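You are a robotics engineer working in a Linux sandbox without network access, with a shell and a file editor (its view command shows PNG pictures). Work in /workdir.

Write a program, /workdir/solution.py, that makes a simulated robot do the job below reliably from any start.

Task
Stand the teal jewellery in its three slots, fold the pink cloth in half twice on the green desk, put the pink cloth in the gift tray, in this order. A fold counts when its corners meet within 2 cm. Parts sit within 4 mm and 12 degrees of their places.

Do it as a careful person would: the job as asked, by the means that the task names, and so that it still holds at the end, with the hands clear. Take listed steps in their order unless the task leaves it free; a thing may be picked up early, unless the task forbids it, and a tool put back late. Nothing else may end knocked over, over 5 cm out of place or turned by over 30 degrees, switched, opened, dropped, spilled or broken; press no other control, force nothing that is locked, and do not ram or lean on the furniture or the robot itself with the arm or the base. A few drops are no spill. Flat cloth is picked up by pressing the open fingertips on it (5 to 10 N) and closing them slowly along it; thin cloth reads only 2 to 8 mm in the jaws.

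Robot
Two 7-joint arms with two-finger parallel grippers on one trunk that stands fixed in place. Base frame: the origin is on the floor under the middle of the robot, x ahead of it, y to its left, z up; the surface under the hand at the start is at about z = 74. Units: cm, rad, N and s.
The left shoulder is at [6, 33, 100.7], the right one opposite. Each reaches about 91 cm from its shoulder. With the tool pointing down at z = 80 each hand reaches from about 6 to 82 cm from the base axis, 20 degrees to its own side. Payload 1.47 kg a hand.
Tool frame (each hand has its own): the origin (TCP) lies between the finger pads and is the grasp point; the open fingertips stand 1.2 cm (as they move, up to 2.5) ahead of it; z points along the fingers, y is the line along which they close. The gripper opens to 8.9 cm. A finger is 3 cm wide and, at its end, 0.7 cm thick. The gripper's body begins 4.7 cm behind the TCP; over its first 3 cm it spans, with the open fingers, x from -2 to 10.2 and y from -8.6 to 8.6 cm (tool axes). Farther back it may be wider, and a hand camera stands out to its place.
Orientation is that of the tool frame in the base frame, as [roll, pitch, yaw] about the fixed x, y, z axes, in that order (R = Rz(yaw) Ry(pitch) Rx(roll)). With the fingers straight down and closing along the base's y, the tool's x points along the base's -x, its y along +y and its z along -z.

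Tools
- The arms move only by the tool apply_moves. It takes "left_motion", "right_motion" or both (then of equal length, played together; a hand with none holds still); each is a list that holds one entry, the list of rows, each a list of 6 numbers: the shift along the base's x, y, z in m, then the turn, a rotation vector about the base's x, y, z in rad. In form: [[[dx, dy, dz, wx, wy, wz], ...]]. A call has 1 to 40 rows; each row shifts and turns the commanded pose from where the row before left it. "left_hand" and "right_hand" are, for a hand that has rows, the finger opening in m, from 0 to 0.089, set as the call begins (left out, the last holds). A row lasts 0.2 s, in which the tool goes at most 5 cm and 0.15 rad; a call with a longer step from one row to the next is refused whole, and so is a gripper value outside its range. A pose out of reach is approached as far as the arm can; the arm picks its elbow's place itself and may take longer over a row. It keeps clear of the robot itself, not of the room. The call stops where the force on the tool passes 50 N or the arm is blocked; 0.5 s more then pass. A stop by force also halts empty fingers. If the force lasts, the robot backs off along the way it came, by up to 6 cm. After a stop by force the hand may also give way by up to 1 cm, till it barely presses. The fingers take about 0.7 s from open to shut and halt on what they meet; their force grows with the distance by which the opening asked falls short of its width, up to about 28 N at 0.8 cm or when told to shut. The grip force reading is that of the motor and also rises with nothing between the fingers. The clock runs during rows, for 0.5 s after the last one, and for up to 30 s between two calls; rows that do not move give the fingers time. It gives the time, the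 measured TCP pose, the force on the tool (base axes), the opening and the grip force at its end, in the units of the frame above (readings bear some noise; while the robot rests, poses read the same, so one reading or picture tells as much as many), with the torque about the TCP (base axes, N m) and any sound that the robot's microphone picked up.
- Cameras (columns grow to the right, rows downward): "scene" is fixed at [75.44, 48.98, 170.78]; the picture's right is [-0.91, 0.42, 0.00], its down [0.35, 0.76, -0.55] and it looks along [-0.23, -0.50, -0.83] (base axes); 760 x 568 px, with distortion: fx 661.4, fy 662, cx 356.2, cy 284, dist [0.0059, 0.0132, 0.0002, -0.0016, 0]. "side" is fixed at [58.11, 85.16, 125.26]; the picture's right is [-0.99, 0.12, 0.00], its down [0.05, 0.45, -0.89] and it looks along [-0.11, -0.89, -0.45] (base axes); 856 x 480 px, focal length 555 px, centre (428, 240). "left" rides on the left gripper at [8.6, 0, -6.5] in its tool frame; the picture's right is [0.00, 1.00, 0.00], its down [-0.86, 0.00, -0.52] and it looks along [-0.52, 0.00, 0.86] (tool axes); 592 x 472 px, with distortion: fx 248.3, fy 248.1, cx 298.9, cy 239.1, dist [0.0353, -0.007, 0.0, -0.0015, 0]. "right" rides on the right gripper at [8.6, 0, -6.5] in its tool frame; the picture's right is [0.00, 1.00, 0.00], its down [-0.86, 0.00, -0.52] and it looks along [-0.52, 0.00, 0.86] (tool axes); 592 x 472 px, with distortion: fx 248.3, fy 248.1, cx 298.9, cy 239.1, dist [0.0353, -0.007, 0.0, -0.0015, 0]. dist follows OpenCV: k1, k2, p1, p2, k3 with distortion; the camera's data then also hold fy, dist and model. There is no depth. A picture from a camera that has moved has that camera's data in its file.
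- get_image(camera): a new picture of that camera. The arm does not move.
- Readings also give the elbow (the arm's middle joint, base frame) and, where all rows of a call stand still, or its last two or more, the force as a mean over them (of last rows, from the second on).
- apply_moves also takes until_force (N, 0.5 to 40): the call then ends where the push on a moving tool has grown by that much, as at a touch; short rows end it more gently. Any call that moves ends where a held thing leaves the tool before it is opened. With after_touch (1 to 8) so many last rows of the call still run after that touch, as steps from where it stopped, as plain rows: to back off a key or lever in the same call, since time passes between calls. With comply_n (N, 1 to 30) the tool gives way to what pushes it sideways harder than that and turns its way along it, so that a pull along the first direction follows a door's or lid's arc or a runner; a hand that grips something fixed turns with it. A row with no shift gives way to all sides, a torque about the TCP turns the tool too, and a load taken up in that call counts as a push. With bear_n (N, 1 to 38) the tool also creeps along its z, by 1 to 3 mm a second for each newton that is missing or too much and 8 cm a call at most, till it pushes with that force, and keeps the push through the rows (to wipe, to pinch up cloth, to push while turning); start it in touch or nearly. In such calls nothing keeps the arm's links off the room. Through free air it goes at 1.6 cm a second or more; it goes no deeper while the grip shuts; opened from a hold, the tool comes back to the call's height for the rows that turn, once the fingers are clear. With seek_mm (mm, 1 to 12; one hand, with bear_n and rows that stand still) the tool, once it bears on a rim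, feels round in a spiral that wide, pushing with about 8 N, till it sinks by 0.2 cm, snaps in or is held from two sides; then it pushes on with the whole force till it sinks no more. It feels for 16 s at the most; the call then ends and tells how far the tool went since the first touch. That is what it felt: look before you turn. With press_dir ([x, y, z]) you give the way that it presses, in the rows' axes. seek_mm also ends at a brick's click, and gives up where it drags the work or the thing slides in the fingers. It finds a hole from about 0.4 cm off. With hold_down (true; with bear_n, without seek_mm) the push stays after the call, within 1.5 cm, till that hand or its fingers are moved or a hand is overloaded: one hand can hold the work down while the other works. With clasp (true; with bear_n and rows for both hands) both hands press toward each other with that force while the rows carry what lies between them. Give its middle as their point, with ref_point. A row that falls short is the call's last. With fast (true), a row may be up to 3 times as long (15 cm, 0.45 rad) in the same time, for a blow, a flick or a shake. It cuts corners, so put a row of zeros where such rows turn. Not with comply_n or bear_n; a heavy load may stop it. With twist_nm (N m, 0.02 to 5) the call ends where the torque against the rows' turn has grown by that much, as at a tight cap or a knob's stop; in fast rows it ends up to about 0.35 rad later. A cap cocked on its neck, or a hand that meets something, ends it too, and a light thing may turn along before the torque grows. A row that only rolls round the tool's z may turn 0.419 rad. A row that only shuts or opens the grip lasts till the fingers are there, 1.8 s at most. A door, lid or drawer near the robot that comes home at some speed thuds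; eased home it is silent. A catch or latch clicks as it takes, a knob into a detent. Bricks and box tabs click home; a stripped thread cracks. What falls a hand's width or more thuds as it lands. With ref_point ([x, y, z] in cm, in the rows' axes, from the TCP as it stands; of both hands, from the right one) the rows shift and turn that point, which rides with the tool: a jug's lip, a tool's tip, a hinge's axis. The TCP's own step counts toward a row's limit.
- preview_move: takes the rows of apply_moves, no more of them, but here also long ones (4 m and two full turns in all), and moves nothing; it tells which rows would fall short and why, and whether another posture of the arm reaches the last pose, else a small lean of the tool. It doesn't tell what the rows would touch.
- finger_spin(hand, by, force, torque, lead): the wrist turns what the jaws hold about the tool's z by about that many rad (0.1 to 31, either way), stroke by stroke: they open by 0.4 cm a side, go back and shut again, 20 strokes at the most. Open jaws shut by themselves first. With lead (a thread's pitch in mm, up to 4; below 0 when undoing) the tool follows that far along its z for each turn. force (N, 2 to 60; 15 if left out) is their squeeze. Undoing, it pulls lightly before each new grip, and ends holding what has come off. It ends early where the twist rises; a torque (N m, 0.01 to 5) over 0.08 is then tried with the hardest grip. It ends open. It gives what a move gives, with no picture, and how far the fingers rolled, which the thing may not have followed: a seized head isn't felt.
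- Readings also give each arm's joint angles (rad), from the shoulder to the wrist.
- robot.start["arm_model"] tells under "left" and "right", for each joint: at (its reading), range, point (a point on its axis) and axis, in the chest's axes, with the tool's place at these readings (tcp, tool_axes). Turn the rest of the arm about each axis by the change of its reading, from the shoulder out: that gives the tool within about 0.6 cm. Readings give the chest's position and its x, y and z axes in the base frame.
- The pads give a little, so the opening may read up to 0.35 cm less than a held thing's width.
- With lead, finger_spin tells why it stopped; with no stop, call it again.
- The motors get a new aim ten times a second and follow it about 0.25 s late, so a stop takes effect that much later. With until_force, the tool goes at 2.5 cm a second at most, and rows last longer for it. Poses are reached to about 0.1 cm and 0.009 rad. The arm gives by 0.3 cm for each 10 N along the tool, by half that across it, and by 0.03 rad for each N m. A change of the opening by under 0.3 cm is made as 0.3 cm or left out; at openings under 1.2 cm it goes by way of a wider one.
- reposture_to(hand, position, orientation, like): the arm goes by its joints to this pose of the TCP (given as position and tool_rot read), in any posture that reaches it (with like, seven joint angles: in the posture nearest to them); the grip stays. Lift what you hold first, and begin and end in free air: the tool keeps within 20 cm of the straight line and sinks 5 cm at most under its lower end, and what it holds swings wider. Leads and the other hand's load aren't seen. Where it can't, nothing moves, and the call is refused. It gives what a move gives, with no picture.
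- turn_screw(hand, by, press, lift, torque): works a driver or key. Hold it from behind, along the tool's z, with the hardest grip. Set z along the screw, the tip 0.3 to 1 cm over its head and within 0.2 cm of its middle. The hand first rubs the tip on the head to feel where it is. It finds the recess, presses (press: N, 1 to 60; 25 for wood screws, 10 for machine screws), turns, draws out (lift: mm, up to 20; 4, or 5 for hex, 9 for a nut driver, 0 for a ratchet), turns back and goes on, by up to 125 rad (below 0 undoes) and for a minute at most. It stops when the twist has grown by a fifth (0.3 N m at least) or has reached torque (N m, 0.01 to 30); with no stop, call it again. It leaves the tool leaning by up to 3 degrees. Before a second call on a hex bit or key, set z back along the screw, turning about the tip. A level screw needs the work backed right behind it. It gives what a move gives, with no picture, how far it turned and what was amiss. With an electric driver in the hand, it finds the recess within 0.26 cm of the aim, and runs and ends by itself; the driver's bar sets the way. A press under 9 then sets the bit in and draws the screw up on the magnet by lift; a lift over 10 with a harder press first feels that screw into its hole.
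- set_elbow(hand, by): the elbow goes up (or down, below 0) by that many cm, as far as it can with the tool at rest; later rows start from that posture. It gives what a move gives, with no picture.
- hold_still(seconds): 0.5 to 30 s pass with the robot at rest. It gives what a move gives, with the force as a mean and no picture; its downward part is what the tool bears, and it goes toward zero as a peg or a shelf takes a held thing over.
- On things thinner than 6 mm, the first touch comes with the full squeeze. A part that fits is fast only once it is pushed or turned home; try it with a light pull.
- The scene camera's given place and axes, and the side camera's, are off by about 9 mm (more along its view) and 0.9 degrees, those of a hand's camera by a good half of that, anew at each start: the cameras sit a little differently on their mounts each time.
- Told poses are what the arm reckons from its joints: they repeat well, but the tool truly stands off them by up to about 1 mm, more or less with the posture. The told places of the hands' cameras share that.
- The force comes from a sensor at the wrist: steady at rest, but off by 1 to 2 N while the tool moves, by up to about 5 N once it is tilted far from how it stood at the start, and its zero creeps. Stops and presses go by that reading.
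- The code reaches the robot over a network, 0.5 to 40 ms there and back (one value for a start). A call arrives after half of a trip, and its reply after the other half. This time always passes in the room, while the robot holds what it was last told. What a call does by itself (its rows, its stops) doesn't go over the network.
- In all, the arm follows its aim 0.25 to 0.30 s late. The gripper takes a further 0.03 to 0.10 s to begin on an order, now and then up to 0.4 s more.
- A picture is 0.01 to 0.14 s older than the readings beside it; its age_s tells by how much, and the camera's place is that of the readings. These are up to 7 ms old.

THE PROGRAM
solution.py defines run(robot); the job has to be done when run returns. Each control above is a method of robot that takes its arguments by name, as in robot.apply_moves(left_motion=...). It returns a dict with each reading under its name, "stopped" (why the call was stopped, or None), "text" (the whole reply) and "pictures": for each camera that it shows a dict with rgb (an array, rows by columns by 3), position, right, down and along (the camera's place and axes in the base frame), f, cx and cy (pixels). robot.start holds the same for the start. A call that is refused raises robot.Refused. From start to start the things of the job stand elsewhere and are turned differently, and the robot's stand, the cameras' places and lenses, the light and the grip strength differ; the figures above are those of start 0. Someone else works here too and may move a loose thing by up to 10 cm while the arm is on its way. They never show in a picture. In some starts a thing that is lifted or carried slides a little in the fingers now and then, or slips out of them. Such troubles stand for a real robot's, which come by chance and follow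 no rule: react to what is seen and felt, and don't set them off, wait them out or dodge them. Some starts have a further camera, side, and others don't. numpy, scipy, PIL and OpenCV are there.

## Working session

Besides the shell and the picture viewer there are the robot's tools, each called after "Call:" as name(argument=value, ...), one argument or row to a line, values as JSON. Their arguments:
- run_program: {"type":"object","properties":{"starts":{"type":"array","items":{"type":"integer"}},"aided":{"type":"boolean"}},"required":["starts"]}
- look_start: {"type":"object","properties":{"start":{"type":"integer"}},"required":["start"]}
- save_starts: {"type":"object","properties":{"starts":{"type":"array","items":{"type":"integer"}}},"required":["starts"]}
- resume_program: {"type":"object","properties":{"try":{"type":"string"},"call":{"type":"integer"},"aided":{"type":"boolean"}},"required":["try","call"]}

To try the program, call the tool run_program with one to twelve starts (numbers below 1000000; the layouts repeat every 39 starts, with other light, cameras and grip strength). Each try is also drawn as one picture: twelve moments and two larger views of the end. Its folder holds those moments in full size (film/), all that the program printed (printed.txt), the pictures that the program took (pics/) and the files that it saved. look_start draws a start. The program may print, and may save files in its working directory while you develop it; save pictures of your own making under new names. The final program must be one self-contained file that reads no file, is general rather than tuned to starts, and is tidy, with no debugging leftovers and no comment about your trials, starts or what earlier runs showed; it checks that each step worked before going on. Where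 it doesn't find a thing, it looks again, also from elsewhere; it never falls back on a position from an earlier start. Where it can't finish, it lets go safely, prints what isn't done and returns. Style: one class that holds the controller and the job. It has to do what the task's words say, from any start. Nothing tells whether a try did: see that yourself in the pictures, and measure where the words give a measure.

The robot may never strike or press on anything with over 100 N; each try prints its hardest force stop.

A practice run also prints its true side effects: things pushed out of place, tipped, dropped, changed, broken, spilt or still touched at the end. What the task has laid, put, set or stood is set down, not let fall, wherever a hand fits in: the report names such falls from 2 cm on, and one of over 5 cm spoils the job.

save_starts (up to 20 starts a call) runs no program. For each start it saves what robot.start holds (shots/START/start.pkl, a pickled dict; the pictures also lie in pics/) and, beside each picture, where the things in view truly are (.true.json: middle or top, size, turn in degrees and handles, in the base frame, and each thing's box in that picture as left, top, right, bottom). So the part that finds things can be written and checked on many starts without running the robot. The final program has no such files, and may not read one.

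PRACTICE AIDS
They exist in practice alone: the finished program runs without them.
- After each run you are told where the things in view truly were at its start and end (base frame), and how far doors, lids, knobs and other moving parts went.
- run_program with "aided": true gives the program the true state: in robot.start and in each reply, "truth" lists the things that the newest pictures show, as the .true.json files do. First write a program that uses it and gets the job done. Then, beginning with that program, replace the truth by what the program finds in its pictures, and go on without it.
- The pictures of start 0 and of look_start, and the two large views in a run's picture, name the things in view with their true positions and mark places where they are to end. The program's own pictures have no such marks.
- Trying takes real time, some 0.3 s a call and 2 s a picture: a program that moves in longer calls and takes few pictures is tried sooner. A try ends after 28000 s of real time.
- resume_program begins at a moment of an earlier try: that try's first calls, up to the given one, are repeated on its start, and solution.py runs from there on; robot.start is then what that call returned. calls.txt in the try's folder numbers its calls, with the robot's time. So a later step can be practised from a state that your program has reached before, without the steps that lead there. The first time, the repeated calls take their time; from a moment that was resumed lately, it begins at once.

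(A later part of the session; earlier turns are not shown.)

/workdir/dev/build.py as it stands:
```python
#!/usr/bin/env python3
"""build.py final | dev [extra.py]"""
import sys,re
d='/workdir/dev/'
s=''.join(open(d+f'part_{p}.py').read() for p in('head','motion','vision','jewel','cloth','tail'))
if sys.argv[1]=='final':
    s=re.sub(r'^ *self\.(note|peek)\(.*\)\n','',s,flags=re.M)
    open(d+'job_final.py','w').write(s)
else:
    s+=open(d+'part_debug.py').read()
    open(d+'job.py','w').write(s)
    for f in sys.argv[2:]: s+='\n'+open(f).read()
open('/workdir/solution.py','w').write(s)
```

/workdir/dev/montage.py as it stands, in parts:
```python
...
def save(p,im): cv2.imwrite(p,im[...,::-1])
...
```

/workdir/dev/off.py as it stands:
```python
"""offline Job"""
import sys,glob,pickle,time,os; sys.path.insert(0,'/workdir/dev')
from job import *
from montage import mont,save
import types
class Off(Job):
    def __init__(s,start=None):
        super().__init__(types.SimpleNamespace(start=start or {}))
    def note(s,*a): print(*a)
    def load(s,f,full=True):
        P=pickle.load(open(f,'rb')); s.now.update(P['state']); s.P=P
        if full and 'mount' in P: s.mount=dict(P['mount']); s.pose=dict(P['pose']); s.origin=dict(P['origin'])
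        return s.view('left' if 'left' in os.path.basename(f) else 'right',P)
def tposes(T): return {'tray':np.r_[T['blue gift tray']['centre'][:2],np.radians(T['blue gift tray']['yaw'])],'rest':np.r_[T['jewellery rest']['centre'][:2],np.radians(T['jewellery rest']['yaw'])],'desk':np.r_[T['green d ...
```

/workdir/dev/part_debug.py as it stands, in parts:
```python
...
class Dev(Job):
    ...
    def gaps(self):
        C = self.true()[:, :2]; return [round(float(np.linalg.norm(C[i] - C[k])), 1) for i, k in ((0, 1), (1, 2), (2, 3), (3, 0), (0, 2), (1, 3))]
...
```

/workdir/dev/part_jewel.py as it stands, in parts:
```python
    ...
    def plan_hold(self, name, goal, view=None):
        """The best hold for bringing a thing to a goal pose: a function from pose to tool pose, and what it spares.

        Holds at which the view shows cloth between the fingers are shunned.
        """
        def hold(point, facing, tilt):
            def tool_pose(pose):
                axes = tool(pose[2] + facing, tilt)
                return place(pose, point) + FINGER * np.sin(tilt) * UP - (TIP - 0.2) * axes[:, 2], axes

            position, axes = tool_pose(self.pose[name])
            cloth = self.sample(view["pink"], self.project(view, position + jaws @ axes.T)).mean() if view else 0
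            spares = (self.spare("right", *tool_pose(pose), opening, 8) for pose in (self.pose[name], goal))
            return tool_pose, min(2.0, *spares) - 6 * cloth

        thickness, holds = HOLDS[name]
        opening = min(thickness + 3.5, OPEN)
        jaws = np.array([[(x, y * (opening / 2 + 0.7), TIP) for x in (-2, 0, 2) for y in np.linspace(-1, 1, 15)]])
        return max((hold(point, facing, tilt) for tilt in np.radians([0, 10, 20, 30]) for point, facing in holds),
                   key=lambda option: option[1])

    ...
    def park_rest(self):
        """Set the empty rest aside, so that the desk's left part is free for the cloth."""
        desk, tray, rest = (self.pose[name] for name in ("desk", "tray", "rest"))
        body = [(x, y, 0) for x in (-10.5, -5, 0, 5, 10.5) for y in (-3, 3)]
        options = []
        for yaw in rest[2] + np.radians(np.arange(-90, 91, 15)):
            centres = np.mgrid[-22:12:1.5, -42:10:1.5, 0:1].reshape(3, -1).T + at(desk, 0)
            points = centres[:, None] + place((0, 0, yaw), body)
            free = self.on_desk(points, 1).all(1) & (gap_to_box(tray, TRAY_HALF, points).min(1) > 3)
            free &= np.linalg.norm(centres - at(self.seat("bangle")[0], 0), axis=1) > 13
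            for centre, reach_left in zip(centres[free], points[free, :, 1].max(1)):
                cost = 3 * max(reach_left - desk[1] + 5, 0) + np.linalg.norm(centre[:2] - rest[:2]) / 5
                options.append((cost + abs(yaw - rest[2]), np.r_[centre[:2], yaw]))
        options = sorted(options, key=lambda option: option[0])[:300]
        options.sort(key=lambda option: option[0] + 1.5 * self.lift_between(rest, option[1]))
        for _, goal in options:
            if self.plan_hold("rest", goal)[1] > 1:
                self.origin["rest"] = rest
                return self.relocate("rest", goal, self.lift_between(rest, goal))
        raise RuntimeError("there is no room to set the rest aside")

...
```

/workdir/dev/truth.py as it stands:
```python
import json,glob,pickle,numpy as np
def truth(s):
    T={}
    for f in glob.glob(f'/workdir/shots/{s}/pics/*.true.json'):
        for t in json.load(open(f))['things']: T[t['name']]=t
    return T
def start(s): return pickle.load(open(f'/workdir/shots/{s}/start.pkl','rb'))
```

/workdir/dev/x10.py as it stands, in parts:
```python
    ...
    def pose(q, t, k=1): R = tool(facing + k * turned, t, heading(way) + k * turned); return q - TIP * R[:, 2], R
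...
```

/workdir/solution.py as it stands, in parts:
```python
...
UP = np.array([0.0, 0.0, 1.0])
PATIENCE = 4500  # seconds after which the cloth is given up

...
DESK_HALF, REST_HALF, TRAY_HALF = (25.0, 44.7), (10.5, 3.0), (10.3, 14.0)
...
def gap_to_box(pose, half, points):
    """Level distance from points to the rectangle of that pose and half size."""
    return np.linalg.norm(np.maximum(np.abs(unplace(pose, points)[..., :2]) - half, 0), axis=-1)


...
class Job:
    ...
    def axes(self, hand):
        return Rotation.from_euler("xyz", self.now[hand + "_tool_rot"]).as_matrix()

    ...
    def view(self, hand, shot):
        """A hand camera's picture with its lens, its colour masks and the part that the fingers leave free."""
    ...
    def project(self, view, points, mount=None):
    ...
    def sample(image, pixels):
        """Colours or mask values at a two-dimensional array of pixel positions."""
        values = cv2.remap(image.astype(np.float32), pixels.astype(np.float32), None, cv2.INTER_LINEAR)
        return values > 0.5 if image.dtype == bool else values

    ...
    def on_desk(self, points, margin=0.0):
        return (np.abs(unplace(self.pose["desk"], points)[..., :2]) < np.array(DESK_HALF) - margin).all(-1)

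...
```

View /workdir/runs/128_start767/film.png

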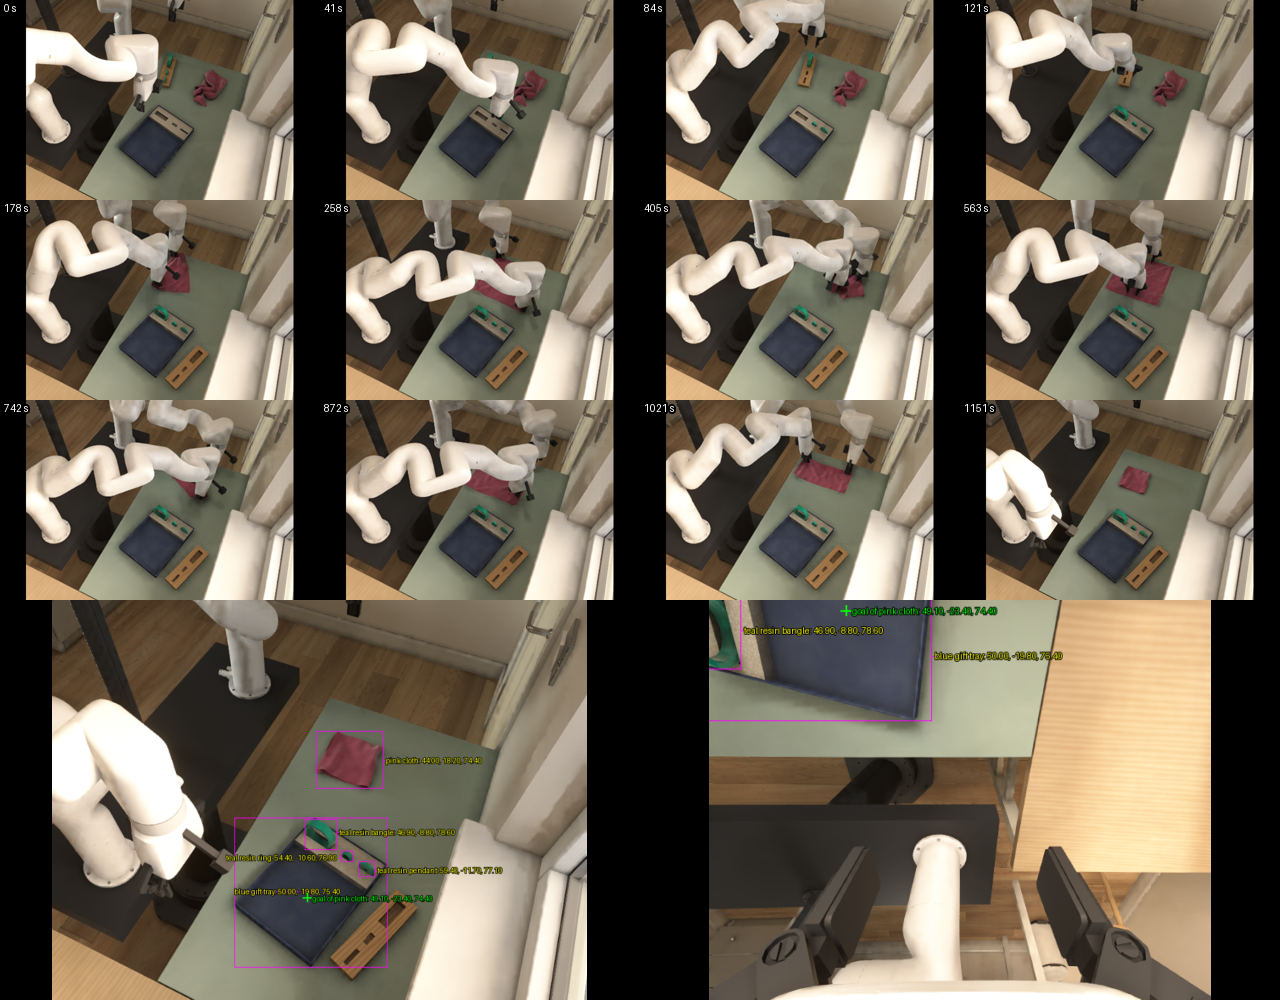

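```bash
cd /workdir && ls runs/128_start763/pics | grep png | tail -22 | tr '\n' ' '; echo; ls runs/128_start767/pics | grep png | tail -10 | tr '\n' ' '; echo; tail -n 42 runs/128_start767/calls.txt | tr '\n' ';'; echo; grep -n "get_image" runs/128_start763/calls.txt | tail -22 | tr '\n' ';'; echo; grep -n "TRAY_HALF =" dev/part_head.py; grep -n "def gap_to_box" -A5 dev/part_head.py; grep "relocated\|tray" runs/128_start767/log.txt | head -8; grep -c "relocated rest" runs/128_start*/log.txt | tr '\n' ' '; sed -n 1,60p dev/t_dry.py | cut -c1-170
```

```text
383_left.png 384_right.png 387_right.png 421_right.png 423_right.png 428_right.png 438_right.png 442_right.png 444_right.png 446_right.png 448_right.png 451_right.png 454_right.png 457_right.png 462_right.png 467_right.png 471_right.png 476_right.png 480_right.png 486_right.png 490_right.png 495_right.png 
658_left.png 659_right.png 671_right.png 676_right.png 680_right.png 685_right.png 689_right.png 695_right.png 699_right.png 704_right.png 
607 1088.0 s apply_moves;608 1089.2 s apply_moves;609 1091.2 s apply_moves;610 1092.5 s apply_moves;611 1093.7 s apply_moves;612 1094.9 s apply_moves;613 1098.3 s apply_moves;614 1099.3 s hold_still;615 1099.4 s get_image;616 1101.1 s apply_moves;617 1103.3 s apply_moves;618 1104.7 s apply_moves;619 1107.7 s apply_moves;620 1107.7 s get_image;621 1109.0 s apply_moves;622 1111.8 s apply_moves;623 1112.8 s hold_still;624 1112.9 s get_image;625 1114.6 s apply_moves;626 1116.8 s apply_moves;627 1118.2 s apply_moves;628 1121.3 s apply_moves;629 1121.3 s get_image;630 1122.6 s apply_moves;631 1125.4 s apply_moves;632 1126.5 s hold_still;633 1126.5 s get_image;634 1128.2 s apply_moves;635 1130.2 s apply_moves;636 1131.6 s apply_moves;637 1134.6 s apply_moves;638 1134.6 s get_image;639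 1135.9 s apply_moves;640 1138.7 s apply_moves;641 1139.8 s hold_still;642 1139.8 s get_image;643 1141.5 s apply_moves;644 1143.5 s apply_moves;645 1144.9 s apply_moves;646 1147.9 s apply_moves;647 1147.9 s get_image;648 1150.8 s apply_moves;
336:336 600.8 s get_image;337:337 600.8 s get_image;340:340 605.8 s get_image;372:372 662.9 s get_image;374:374 668.3 s get_image;379:379 675.5 s get_image;388:388 700.6 s get_image;392:392 705.9 s get_image;394:394 709.0 s get_image;396:396 712.1 s get_image;398:398 715.2 s get_image;401:401 720.3 s get_image;404:404 724.2 s get_image;407:407 727.0 s get_image;411:411 731.7 s get_image;416:416 742.3 s get_image;420:420 748.4 s get_image;425:425 756.6 s get_image;429:429 763.1 s get_image;434:434 771.0 s get_image;438:438 777.1 s get_image;443:443 785.2 s get_image;
35:DESK_HALF, REST_HALF, TRAY_HALF = (25.0, 44.7), (10.5, 3.0), (10.3, 14.0)
117:def gap_to_box(pose, half, points):
118-    """Level distance from points to the rectangle of that pose and half size."""
119-    return np.linalg.norm(np.maximum(np.abs(unplace(pose, points)[..., :2]) - half, 0), axis=-1)
120-
121-
122-def tool(facing, tilt=0.0, toward=None):
 140.8 relocated rest [ 0.15  0.18 -0.  ]
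1107.7 relocated rest [ 27.66 -45.43  -0.53]
1121.3 relocated rest [ 27.67 -45.4   -0.53]
1134.6 relocated rest [ 27.66 -45.41  -0.53]
1147.9 relocated rest [ 27.67 -45.41  -0.53]
runs/128_start737/log.txt:2 runs/128_start742/log.txt:4 runs/128_start747/log.txt:2 runs/128_start752/log.txt:5 runs/128_start757/log.txt:2 runs/128_start762/log.txt:2 runs/128_start763/log.txt:4 runs/128_start767/log.txt:5 runs/128_start772/log.txt:2 runs/128_start777/log.txt:2 runs/128_start782/log.txt:2 runs/128_start787/log.txt:2 import os
from off import *
from truth import *
class Dry(Off):
    V={**VAR["C1"],**VAR["T1"]}
    def note(s,*a):
        if a[0]=='SKIP': print(n,*a)
        if a[0]=='plan' and a[1].max()<0.2: print(n,a[0],a[1].round(1))
    def peek(s): pass
    def pinch(s,poses,*a,**k): Off.pinch(s,poses,*a,**k); return list(poses)
    def __init__(s,T,d):
        super().__init__(); s.pose=tposes(T); s.pose['tray'][:2]+=d; s.seated=list(PIECES); s.worst={}; s.stage=''; s.now['clock']=0
        for h in SIDE: s.set(h,HOME[h],tool(0)); s.now[h+'_gripper_width']=0.3; s.now[h+'_ft_force']=[0,0,0]
    def set(s,h,p,R):
        s.now[h+'_position']=p; s.now[h+'_tool_rot']=Rotation.from_matrix(R).as_euler('xyz')
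        s.now[h+'_joint angles']=[0,0,0,2,0,1,SIDE[h]*wrap(swing_and_facing(R)[1]-bearing(h,p))]
    def call(s,control,**k):
        if control=='apply_moves':
            hs=[h for h in SIDE if h+'_motion' in k]
            for h in hs:
                if h+'_hand' in k: s.now[h+'_gripper_width']=max(k[h+'_hand']*100,0.3)
            for i in range(len(k[hs[0]+'_motion'][0])):
                for h in hs:
                    r=np.array(k[h+'_motion'][0][i]); p=s.position(h)+100*r[:3]; R=turn(r[3:])@s.axes(h); s.set(h,p,R)
                    B=p+np.r_[hull(s.opening(h)),[(x,0,z) for x in (3,6,9) for z in (-6.5,)]]@R.T; g=s.ground(None,B,1.0); c=(B[:,2]-g)[g>74.5]
                    for key,val in (('clear',c.min() if len(c) else 9),('reach',spare_reach(h,p,R)),('apart',s.apart()-(1.5 if s.stage=='f2' else 4))):
                        s.worst[s.stage,key]=min(s.worst.get((s.stage,key),(9,)),(val,h[0],str(p.round()),str(R[:,2].round(1)),round(np.degrees(swing_and_facing(R)[1]))))
        return dict(stopped=None)
    def apart(s):
        P=[s.position(h)+np.r_[hull(s.opening(h)),[(x,0,-8) for x in (3,6,9)],[(0,y,-5.5) for y in (-4,0,4)]]@s.axes(h).T for h in SIDE]
        return np.linalg.norm(P[0][:,None]-P[1],axis=2).min()
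    def picture(s,h): pass
    def press_evenly(s,poses,push): return s.press(poses,push)
    def cloth_outline(s,*a): return np.array([s.bench()])
    def relocate(s,name,goal,lift): s.pose[name]=goal
    def locate(s,*a): pass
def rect(c,w,d): return np.array([at(c,74)+[x*d/2,y*w/2,0] for x,y in((-1,1),(-1,-1),(1,-1),(1,1))])
rng=np.random.default_rng(int(sys.argv[1]) if len(sys.argv)>1 else 0)
for n in range(39):
    T=truth(n); d=np.zeros(2)
    if len(sys.argv)>1:
        for _ in range(99):
            d=unit(rng.uniform(0,7))[:2]*rng.uniform(4,10); j=Dry(T,d); Q=place(j.pose['tray'],np.array([(x,y,0) for x in(-10.3,10.3) for y in(-14,14)]))
            if j.on_desk(Q,0).all() and gap_to_box(j.pose['tray'],TRAY_HALF,place(j.pose['rest'],[(x,0,0) for x in(-10,0,10)])).min()>3: break
    j=Dry(T,d)
    try: j.park_rest()
    except RuntimeError as e: print(n,e); continue
    b=j.bench(); out=[]
    taken=max(place(j.pose[name], np.array([(-x, y, 0), (x, y, 0), (x, -y, 0), (-x, -y, 0)]))[:, 1].max() for name, (x, y) in (("tray", TRAY_HALF), ("rest", REST_HALF)))
    ye=max(j.free_from() + 27, min(j.pose['desk'][1]+44.7 - 8, 18))+1; S=rect([b[0]+17,ye-7.3],14.6,29.2)
    K=rect([b[0]+13.5,j.free_from()+16],14.4,14.4); j.corners=j.quadrangle=lambda o:o; j.notch=lambda o:1; j.packed=lambda:1; j.spread=lambda o:out.append('F1 NONE')
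    tk=j.take_corner; j.take_corner=lambda *a: tk(*a) or out.append("take NONE")
    for st,f in (('f1',lambda:j.first_fold(rect(b+[17,0,0],29.2,29.2))),('f2',lambda:j.second_fold(S)),('ev',lambda:j.even_up(K)),('pk',lambda:j.pack(K))):
        j.stage='l'+st
        j.look_at_cloth()
        j.stage=st
        f()
    out+=[f'{k[0]} {k[1]} {v[0]:.1f} {v[1:]}' for k,v in j.worst.items() if k[0] and v[0]<(1 if k[1]=='clear' else -0.2)]
    if out: print(n,b[:2].round(),f'room {b[1]-taken:.0f}',out)
```

```bash
cd /workdir && python3 -c "
from PIL import Image
fs=['763/pics/428','767/pics/680','767/pics/699']
o=Image.new('RGB',(592*3,472))
for i,f in enumerate(fs): o.paste(Image.open('runs/128_start'+f+'_right.png'),(592*i,0))
o.save('/tmp/restgap.png')"; grep "relocated" runs/128_start742/log.txt runs/128_start752/log.txt | cut -c1-110; awk '/def spare\(/{f=1} f{print; n++} n>14{exit}' dev/part_motion.py; awk '/def ground\(/{f=1} f{print; n++} n>14{exit}' dev/part_motion.py; grep -n "def hull" -A8 dev/part_head.py
```

```text
runs/128_start742/log.txt: 140.4 relocated rest [ 0.09 -0.06 -0.  ]
runs/128_start742/log.txt:1153.0 relocated rest [ -7.13 -42.07   0.52]
runs/128_start742/log.txt:1173.2 relocated rest [ 0.02 -2.5   0.03]
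runs/128_start742/log.txt:1190.1 relocated rest [0.03 0.04 0.03]
runs/128_start752/log.txt: 171.1 relocated rest [1.268e+01 3.012e+01 3.000e-02]
runs/128_start752/log.txt: 214.1 relocated rest [1.262e+01 3.110e+01 3.000e-02]
runs/128_start752/log.txt: 238.2 relocated rest [-0.03  0.03 -0.  ]
runs/128_start752/log.txt:1111.2 relocated rest [-1.103e+01 -2.448e+01 -2.000e-02]
runs/128_start752/log.txt:1136.7 relocated rest [-0.05  0.06  0.  ]
    def spare(self, hand, position, axes, opening=OPEN, rise=0.0):
        """The least that the arm's reach and the room leave over, at a pose and on the way up from it."""
        if abs(wrap(swing_and_facing(axes)[1] - bearing(hand, position))) > 2.6:
            return -np.inf
        return min(min(spare_reach(hand, p, axes), self.spare_room(p, axes, opening))
                   for p in (position, position + rise * UP))

    def waypoints(self, hand, path):
        """A path as rows of position, swing and facing, turning so that the wrist stays within its range."""
        position, (swing, facing) = self.position(hand), swing_and_facing(self.axes(hand))
        wound = bearing(hand, position) + SIDE[hand] * self.now[hand + "_joint angles"][6]
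        keys = [np.r_[position, swing, wound + wrap(facing - wound)]]
        for position, axes in path:
            if axes is None:
                keys.append(np.r_[position, keys[-1][3:]])
133:def hull(opening):
134-    """The outermost points of a hand, in the tool frame."""
135-    return np.r_[HAND_HULL, KNUCKLES * [1, 6.5 + opening / 4, 1]]
136-
137-
138-def tips_on(point, axes):
139-    """The tool pose that has the lowest edge of the shut fingertips at a point."""
140-    return point - axes @ [np.clip(-7.5 * axes[2, 0], -FINGER, FINGER), 0, TIP], axes
141-
```

View /tmp/restgap.png

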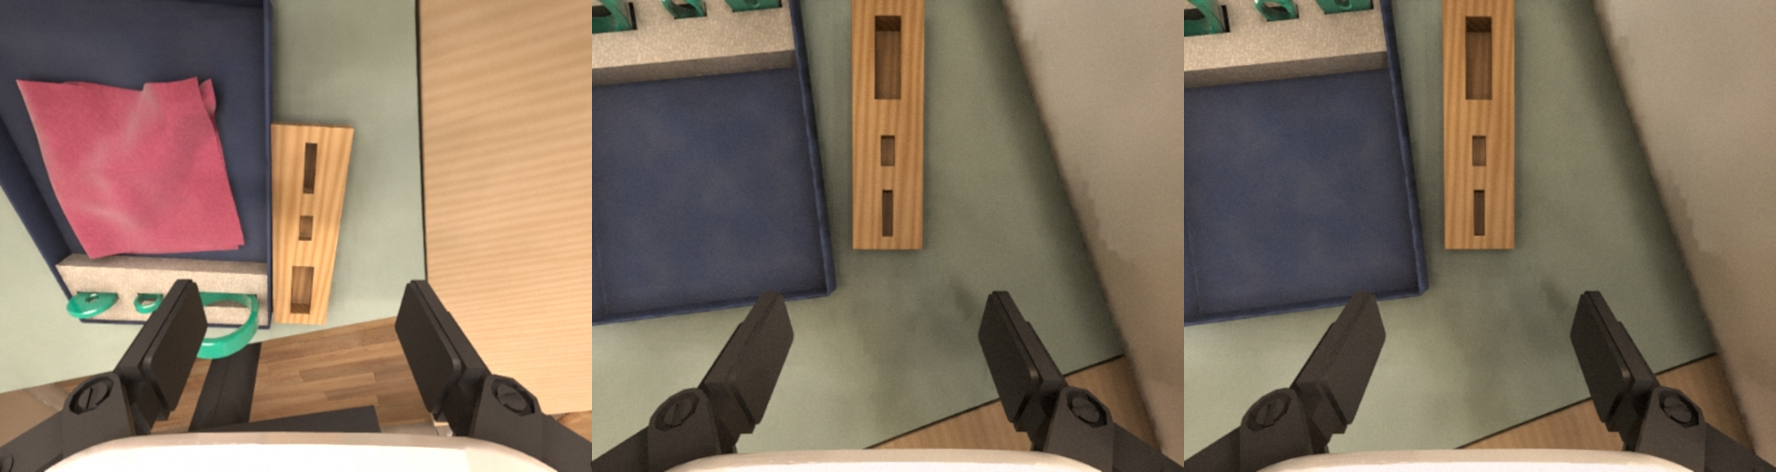

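```bash
cd /workdir && cp dev/part_jewel.py /tmp/part_jewel_128.py && cp solution.py /tmp/final_128.py && python3 - <<'E'
p='dev/part_jewel.py'; s=open(p).read()
def rep(a,b):
    global s
    assert s.count(a)==1,a
    s=s.replace(a,b)
rep("Holds at which the view shows cloth between the fingers are shunned.","Given a view, holds are shunned that have cloth between the fingers or the tray in their way.")
rep("""            cloth = self.sample(view["pink"], self.project(view, position + jaws @ axes.T)).mean() if view else 0
""","""            span, hindrance = position + jaws @ axes.T, 0
            if view:
                hindrance = 6 * self.sample(view["pink"], self.project(view, span)).mean()
                if name == "rest":
                    hindrance += 0.5 * max(2 - gap_to_box(self.pose["tray"], TRAY_HALF, span).min(), 0)
""")
rep("min(2.0, *spares) - 6 * cloth","min(2.0, *spares) - hindrance")
rep("""            free = self.on_desk(points, 1).all(1) & (gap_to_box(tray, TRAY_HALF, points).min(1) > 3)
""","""            gaps = gap_to_box(tray, TRAY_HALF, points).min(1)
            free = self.on_desk(points, 1).all(1) & (gaps > 3)
""")
rep("for centre, reach_left in zip(centres[free], points[free, :, 1].max(1)):","for centre, gap, reach_left in zip(centres[free], gaps[free], points[free, :, 1].max(1)):")
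rep("options.append((cost + abs(yaw - rest[2]), np.r_[centre[:2], yaw]))","options.append((cost + max(5.5 - gap, 0) + abs(yaw - rest[2]), np.r_[centre[:2], yaw]))")
open(p,'w').write(s)
E
python3 dev/build.py dev >/dev/null; (cd dev; timeout 400 python3 t_dry.py > /tmp/dry_new.txt 2>&1; echo end >> /tmp/dry_new.txt) >/dev/null 2>&1 &
sleep 5; cd /workdir; python3 dev/build.py final && python3 dev/t_lint.py | head -1; cp solution.py /tmp/final_new.py; sed -i 's/^PATIENCE = 4500/PATIENCE = 100/' solution.py; grep -n "^PATIENCE" solution.py; sed -n 1050,1055p solution.py; cat /tmp/dry_new.txt
```

```text
/workdir/dev/job_final.py undefined set() attrs set() unused {'__init__'} set()
15:PATIENCE = 100  # seconds after which the cloth is given up
        return np.c_[np.interp(even, way, points[:, 0]), np.interp(even, way, points[:, 1]), np.full(len(even), z)]

    def look_at_cloth(self):
        """The cloth's outline, looked for on the free part of the desk first."""
        if self.now["clock"] > PATIENCE:
            raise RuntimeError("the cloth does not come out neat")
```

Call:
run_program(
  starts=[806,781],
  aided=false,
)

```text
start 806: the program ran to its end; ended at 335 s after 167 calls; force stops 0; side effects: none; picture: runs/129_start806/film.png
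truly, at the start (base frame, cm): blue gift tray middle [49.5, -17.7, 75.4], turned -14.0 degrees; teal resin bangle middle [37.5, 26.7, 78.2], turned 100.0 degrees; teal resin ring middle [38.8, 19.4, 76.5], turned 100.0 degrees; teal resin pendant middle [39.7, 14.2, 76.7], turned 100.0 degrees; pink cloth middle [61.8, 19.8, 75.6], its own corners [[64.3, 10.0, 74.1], [56.7, 16.1, 74.1], [64.7, 31.3, 74.1], [68.5, 28.9, 74.1]], 27% lying open; green desk top [54.9, -6.2, 74.0], turned -90.0 degrees; gift tray top [48.6, -21.3, 74.4], turned -14.0 degrees; jewellery rest middle [38.4, 21.5, 75.0], turned -80.0 degrees; door lever middle [82.2, 56.2, 102.1], turned to -0.0 degrees (shut 0.0, open 40.0)
truly, at the end (base frame, cm): blue gift tray middle [49.5, -17.7, 75.4], turned -14.0 degrees; teal resin bangle middle [37.5, 26.7, 78.2], turned 100.0 degrees; teal resin ring middle [35.5, 0.6, 74.5], turned -17.0 degrees; teal resin pendant middle [59.1, -9.8, 77.1], turned -14.0 degrees; pink cloth middle [61.8, 19.8, 75.6], its own corners [[64.3, 10.0, 74.1], [56.7, 16.1, 74.1], [64.7, 31.3, 74.1], [68.5, 28.9, 74.1]], 27% lying open; green desk top [54.9, -6.2, 74.0], turned -90.0 degrees; gift tray top [48.6, -21.3, 74.4], turned -14.0 degrees; jewellery rest middle [38.4, 21.5, 75.0], turned -80.0 degrees
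truly, parts that move: door lever turns from 0 (shut) to 40 (open) degrees: -0 at the start, -0 to -0 on the way, -0 at the end
Stopped: the ring could not be brought to its slot.
Not done: stand the ring in its slot; stand the bangle in its slot; fold the cloth twice; put the cloth in the tray.

start 781: the program ran to its end; ended at 161 s after 105 calls; force stops 0; side effects: none; picture: runs/129_start781/film.png
truly, at the start (base frame, cm): blue gift tray middle [66.0, -23.7, 75.4], turned -151.0 degrees; teal resin bangle middle [55.3, 16.2, 78.2], turned 66.0 degrees; teal resin ring middle [52.3, 9.4, 76.5], turned 66.0 degrees; teal resin pendant middle [50.1, 4.6, 76.7], turned 66.0 degrees; pink cloth middle [68.4, 13.4, 75.8], its own corners [[69.6, 4.0, 74.1], [63.6, 10.7, 74.1], [71.7, 24.5, 74.1], [71.1, 21.0, 76.0]], 18% lying open; green desk top [64.9, -11.2, 74.0], turned -90.0 degrees; gift tray top [64.2, -20.5, 74.4], turned -151.0 degrees; jewellery rest middle [53.2, 11.4, 75.0], turned -114.0 degrees
truly, at the end (base frame, cm): blue gift tray middle [65.9, -23.6, 75.4], turned -151.0 degrees; teal resin bangle middle [75.4, -29.8, 78.6], turned 29.0 degrees; teal resin ring middle [68.9, -33.4, 76.9], turned 29.0 degrees; teal resin pendant middle [64.3, -36.1, 77.1], turned 29.0 degrees; pink cloth middle [68.4, 13.4, 75.8], its own corners [[69.6, 4.0, 74.1], [63.6, 10.7, 74.1], [71.7, 24.5, 74.1], [71.1, 21.0, 76.0]], 18% lying open; green desk top [64.9, -11.2, 74.0], turned -90.0 degrees; gift tray top [64.1, -20.4, 74.4], turned -151.0 degrees
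Stopped: the cloth does not come out neat.
Not done: fold the cloth twice; put the cloth in the tray.
```

```bash
cd /workdir && cp /tmp/final_new.py solution.py && python3 -m py_compile solution.py && grep -n "^PATIENCE\|^class \|self.note\|self.peek\|Timed" solution.py; cut -c1-200 /tmp/dry_new.txt | head -20; tail -n 22 runs/129_start781/calls.txt | tr '\n' ';'
```

```text
15:PATIENCE = 4500  # seconds after which the cloth is given up
177:class Job:
9 [50. 21.] room 22 ["f2 clear 0.4 ('r', '[68. 10. 77.]', '[-0.   0.5 -0.8]', -102)"]
13 [50. 10.] room 22 ["f1 apart -2.0 ('l', '[78. -5. 91.]', '[ 0.3 -0.6 -0.8]', 0)"]
22 [50. 13.] room 28 ["f1 apart -2.0 ('l', '[78. -5. 91.]', '[ 0.3 -0.6 -0.8]', 0)"]
end
84 120.6 s apply_moves;85 125.8 s apply_moves;86 126.9 s apply_moves;87 128.5 s apply_moves;88 129.8 s apply_moves;89 133.8 s apply_moves;90 133.8 s get_image;91 135.3 s apply_moves;92 136.1 s apply_moves;93 139.8 s apply_moves;94 140.9 s hold_still;95 140.9 s get_image;96 142.5 s apply_moves;97 144.3 s apply_moves;98 145.8 s apply_moves;99 151.0 s apply_moves;100 152.3 s apply_moves;101 153.6 s apply_moves;102 155.0 s apply_moves;103 157.1 s apply_moves;104 157.1 s get_image;105 161.1 s apply_moves;
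```

View /workdir/runs/129_start806/film.png

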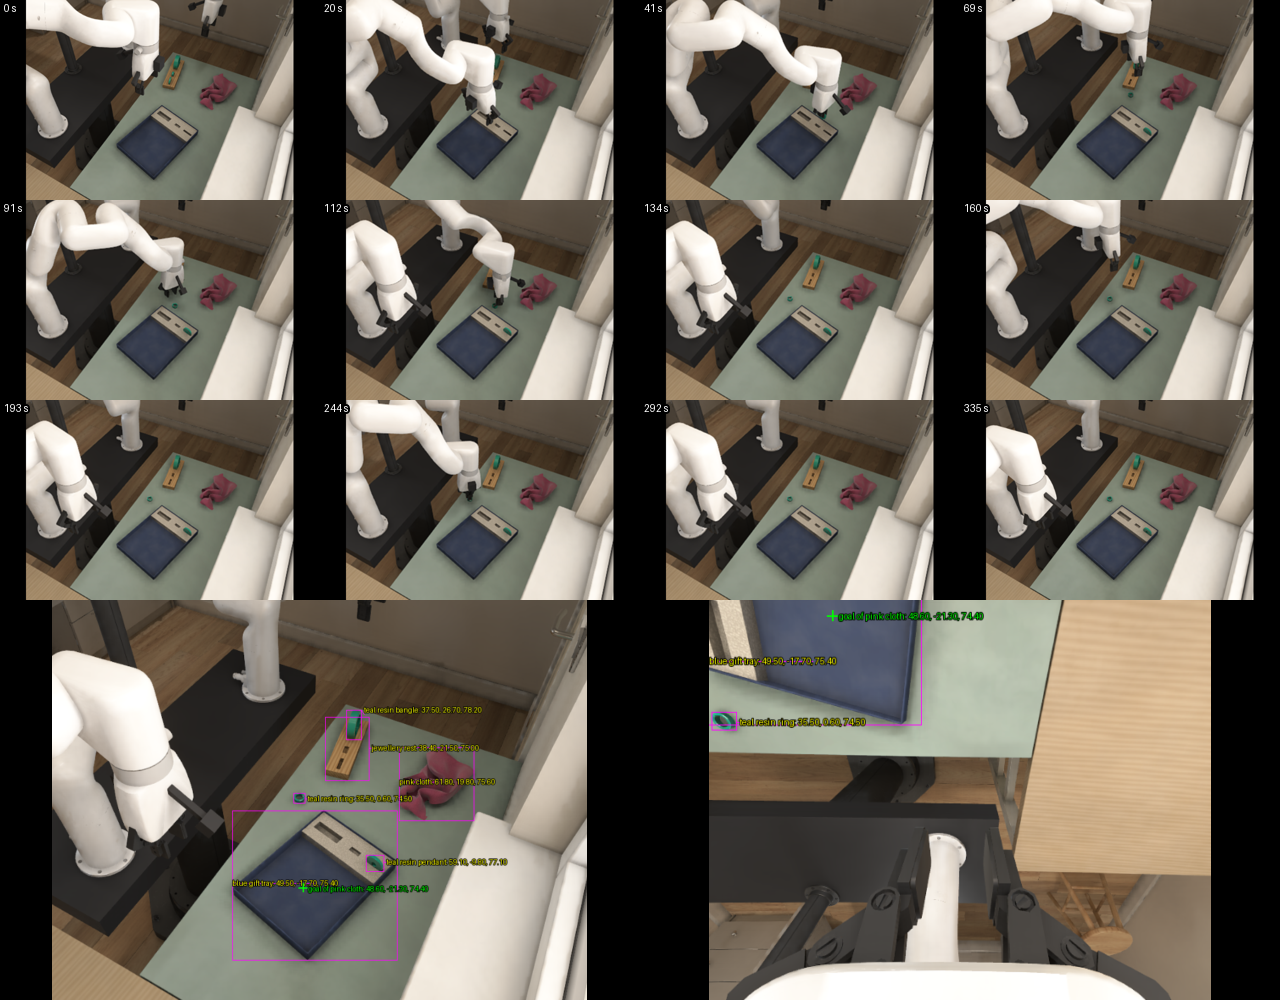

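View /workdir/runs/129_start781/film.png

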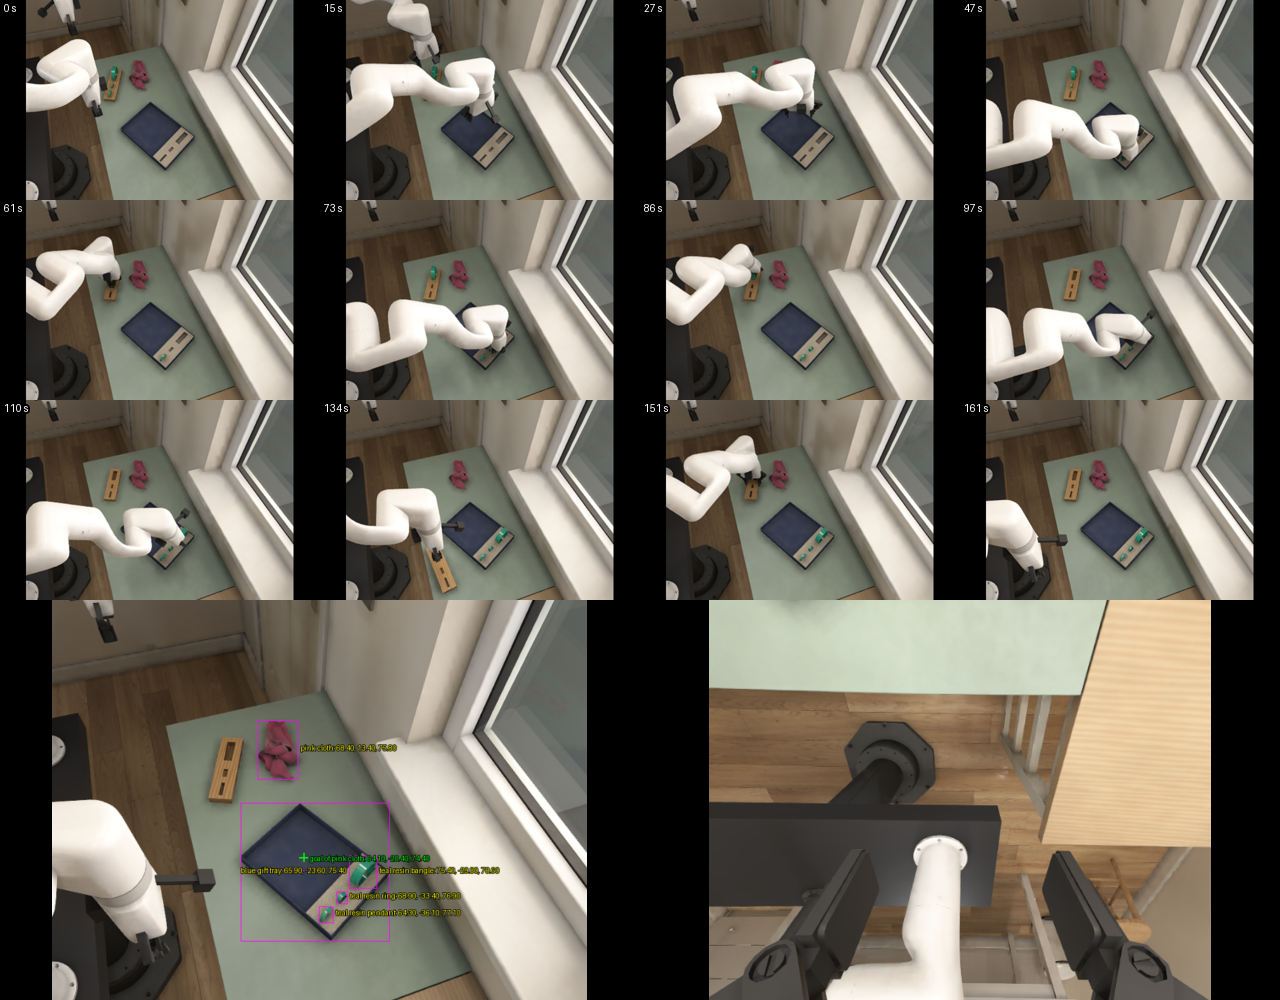

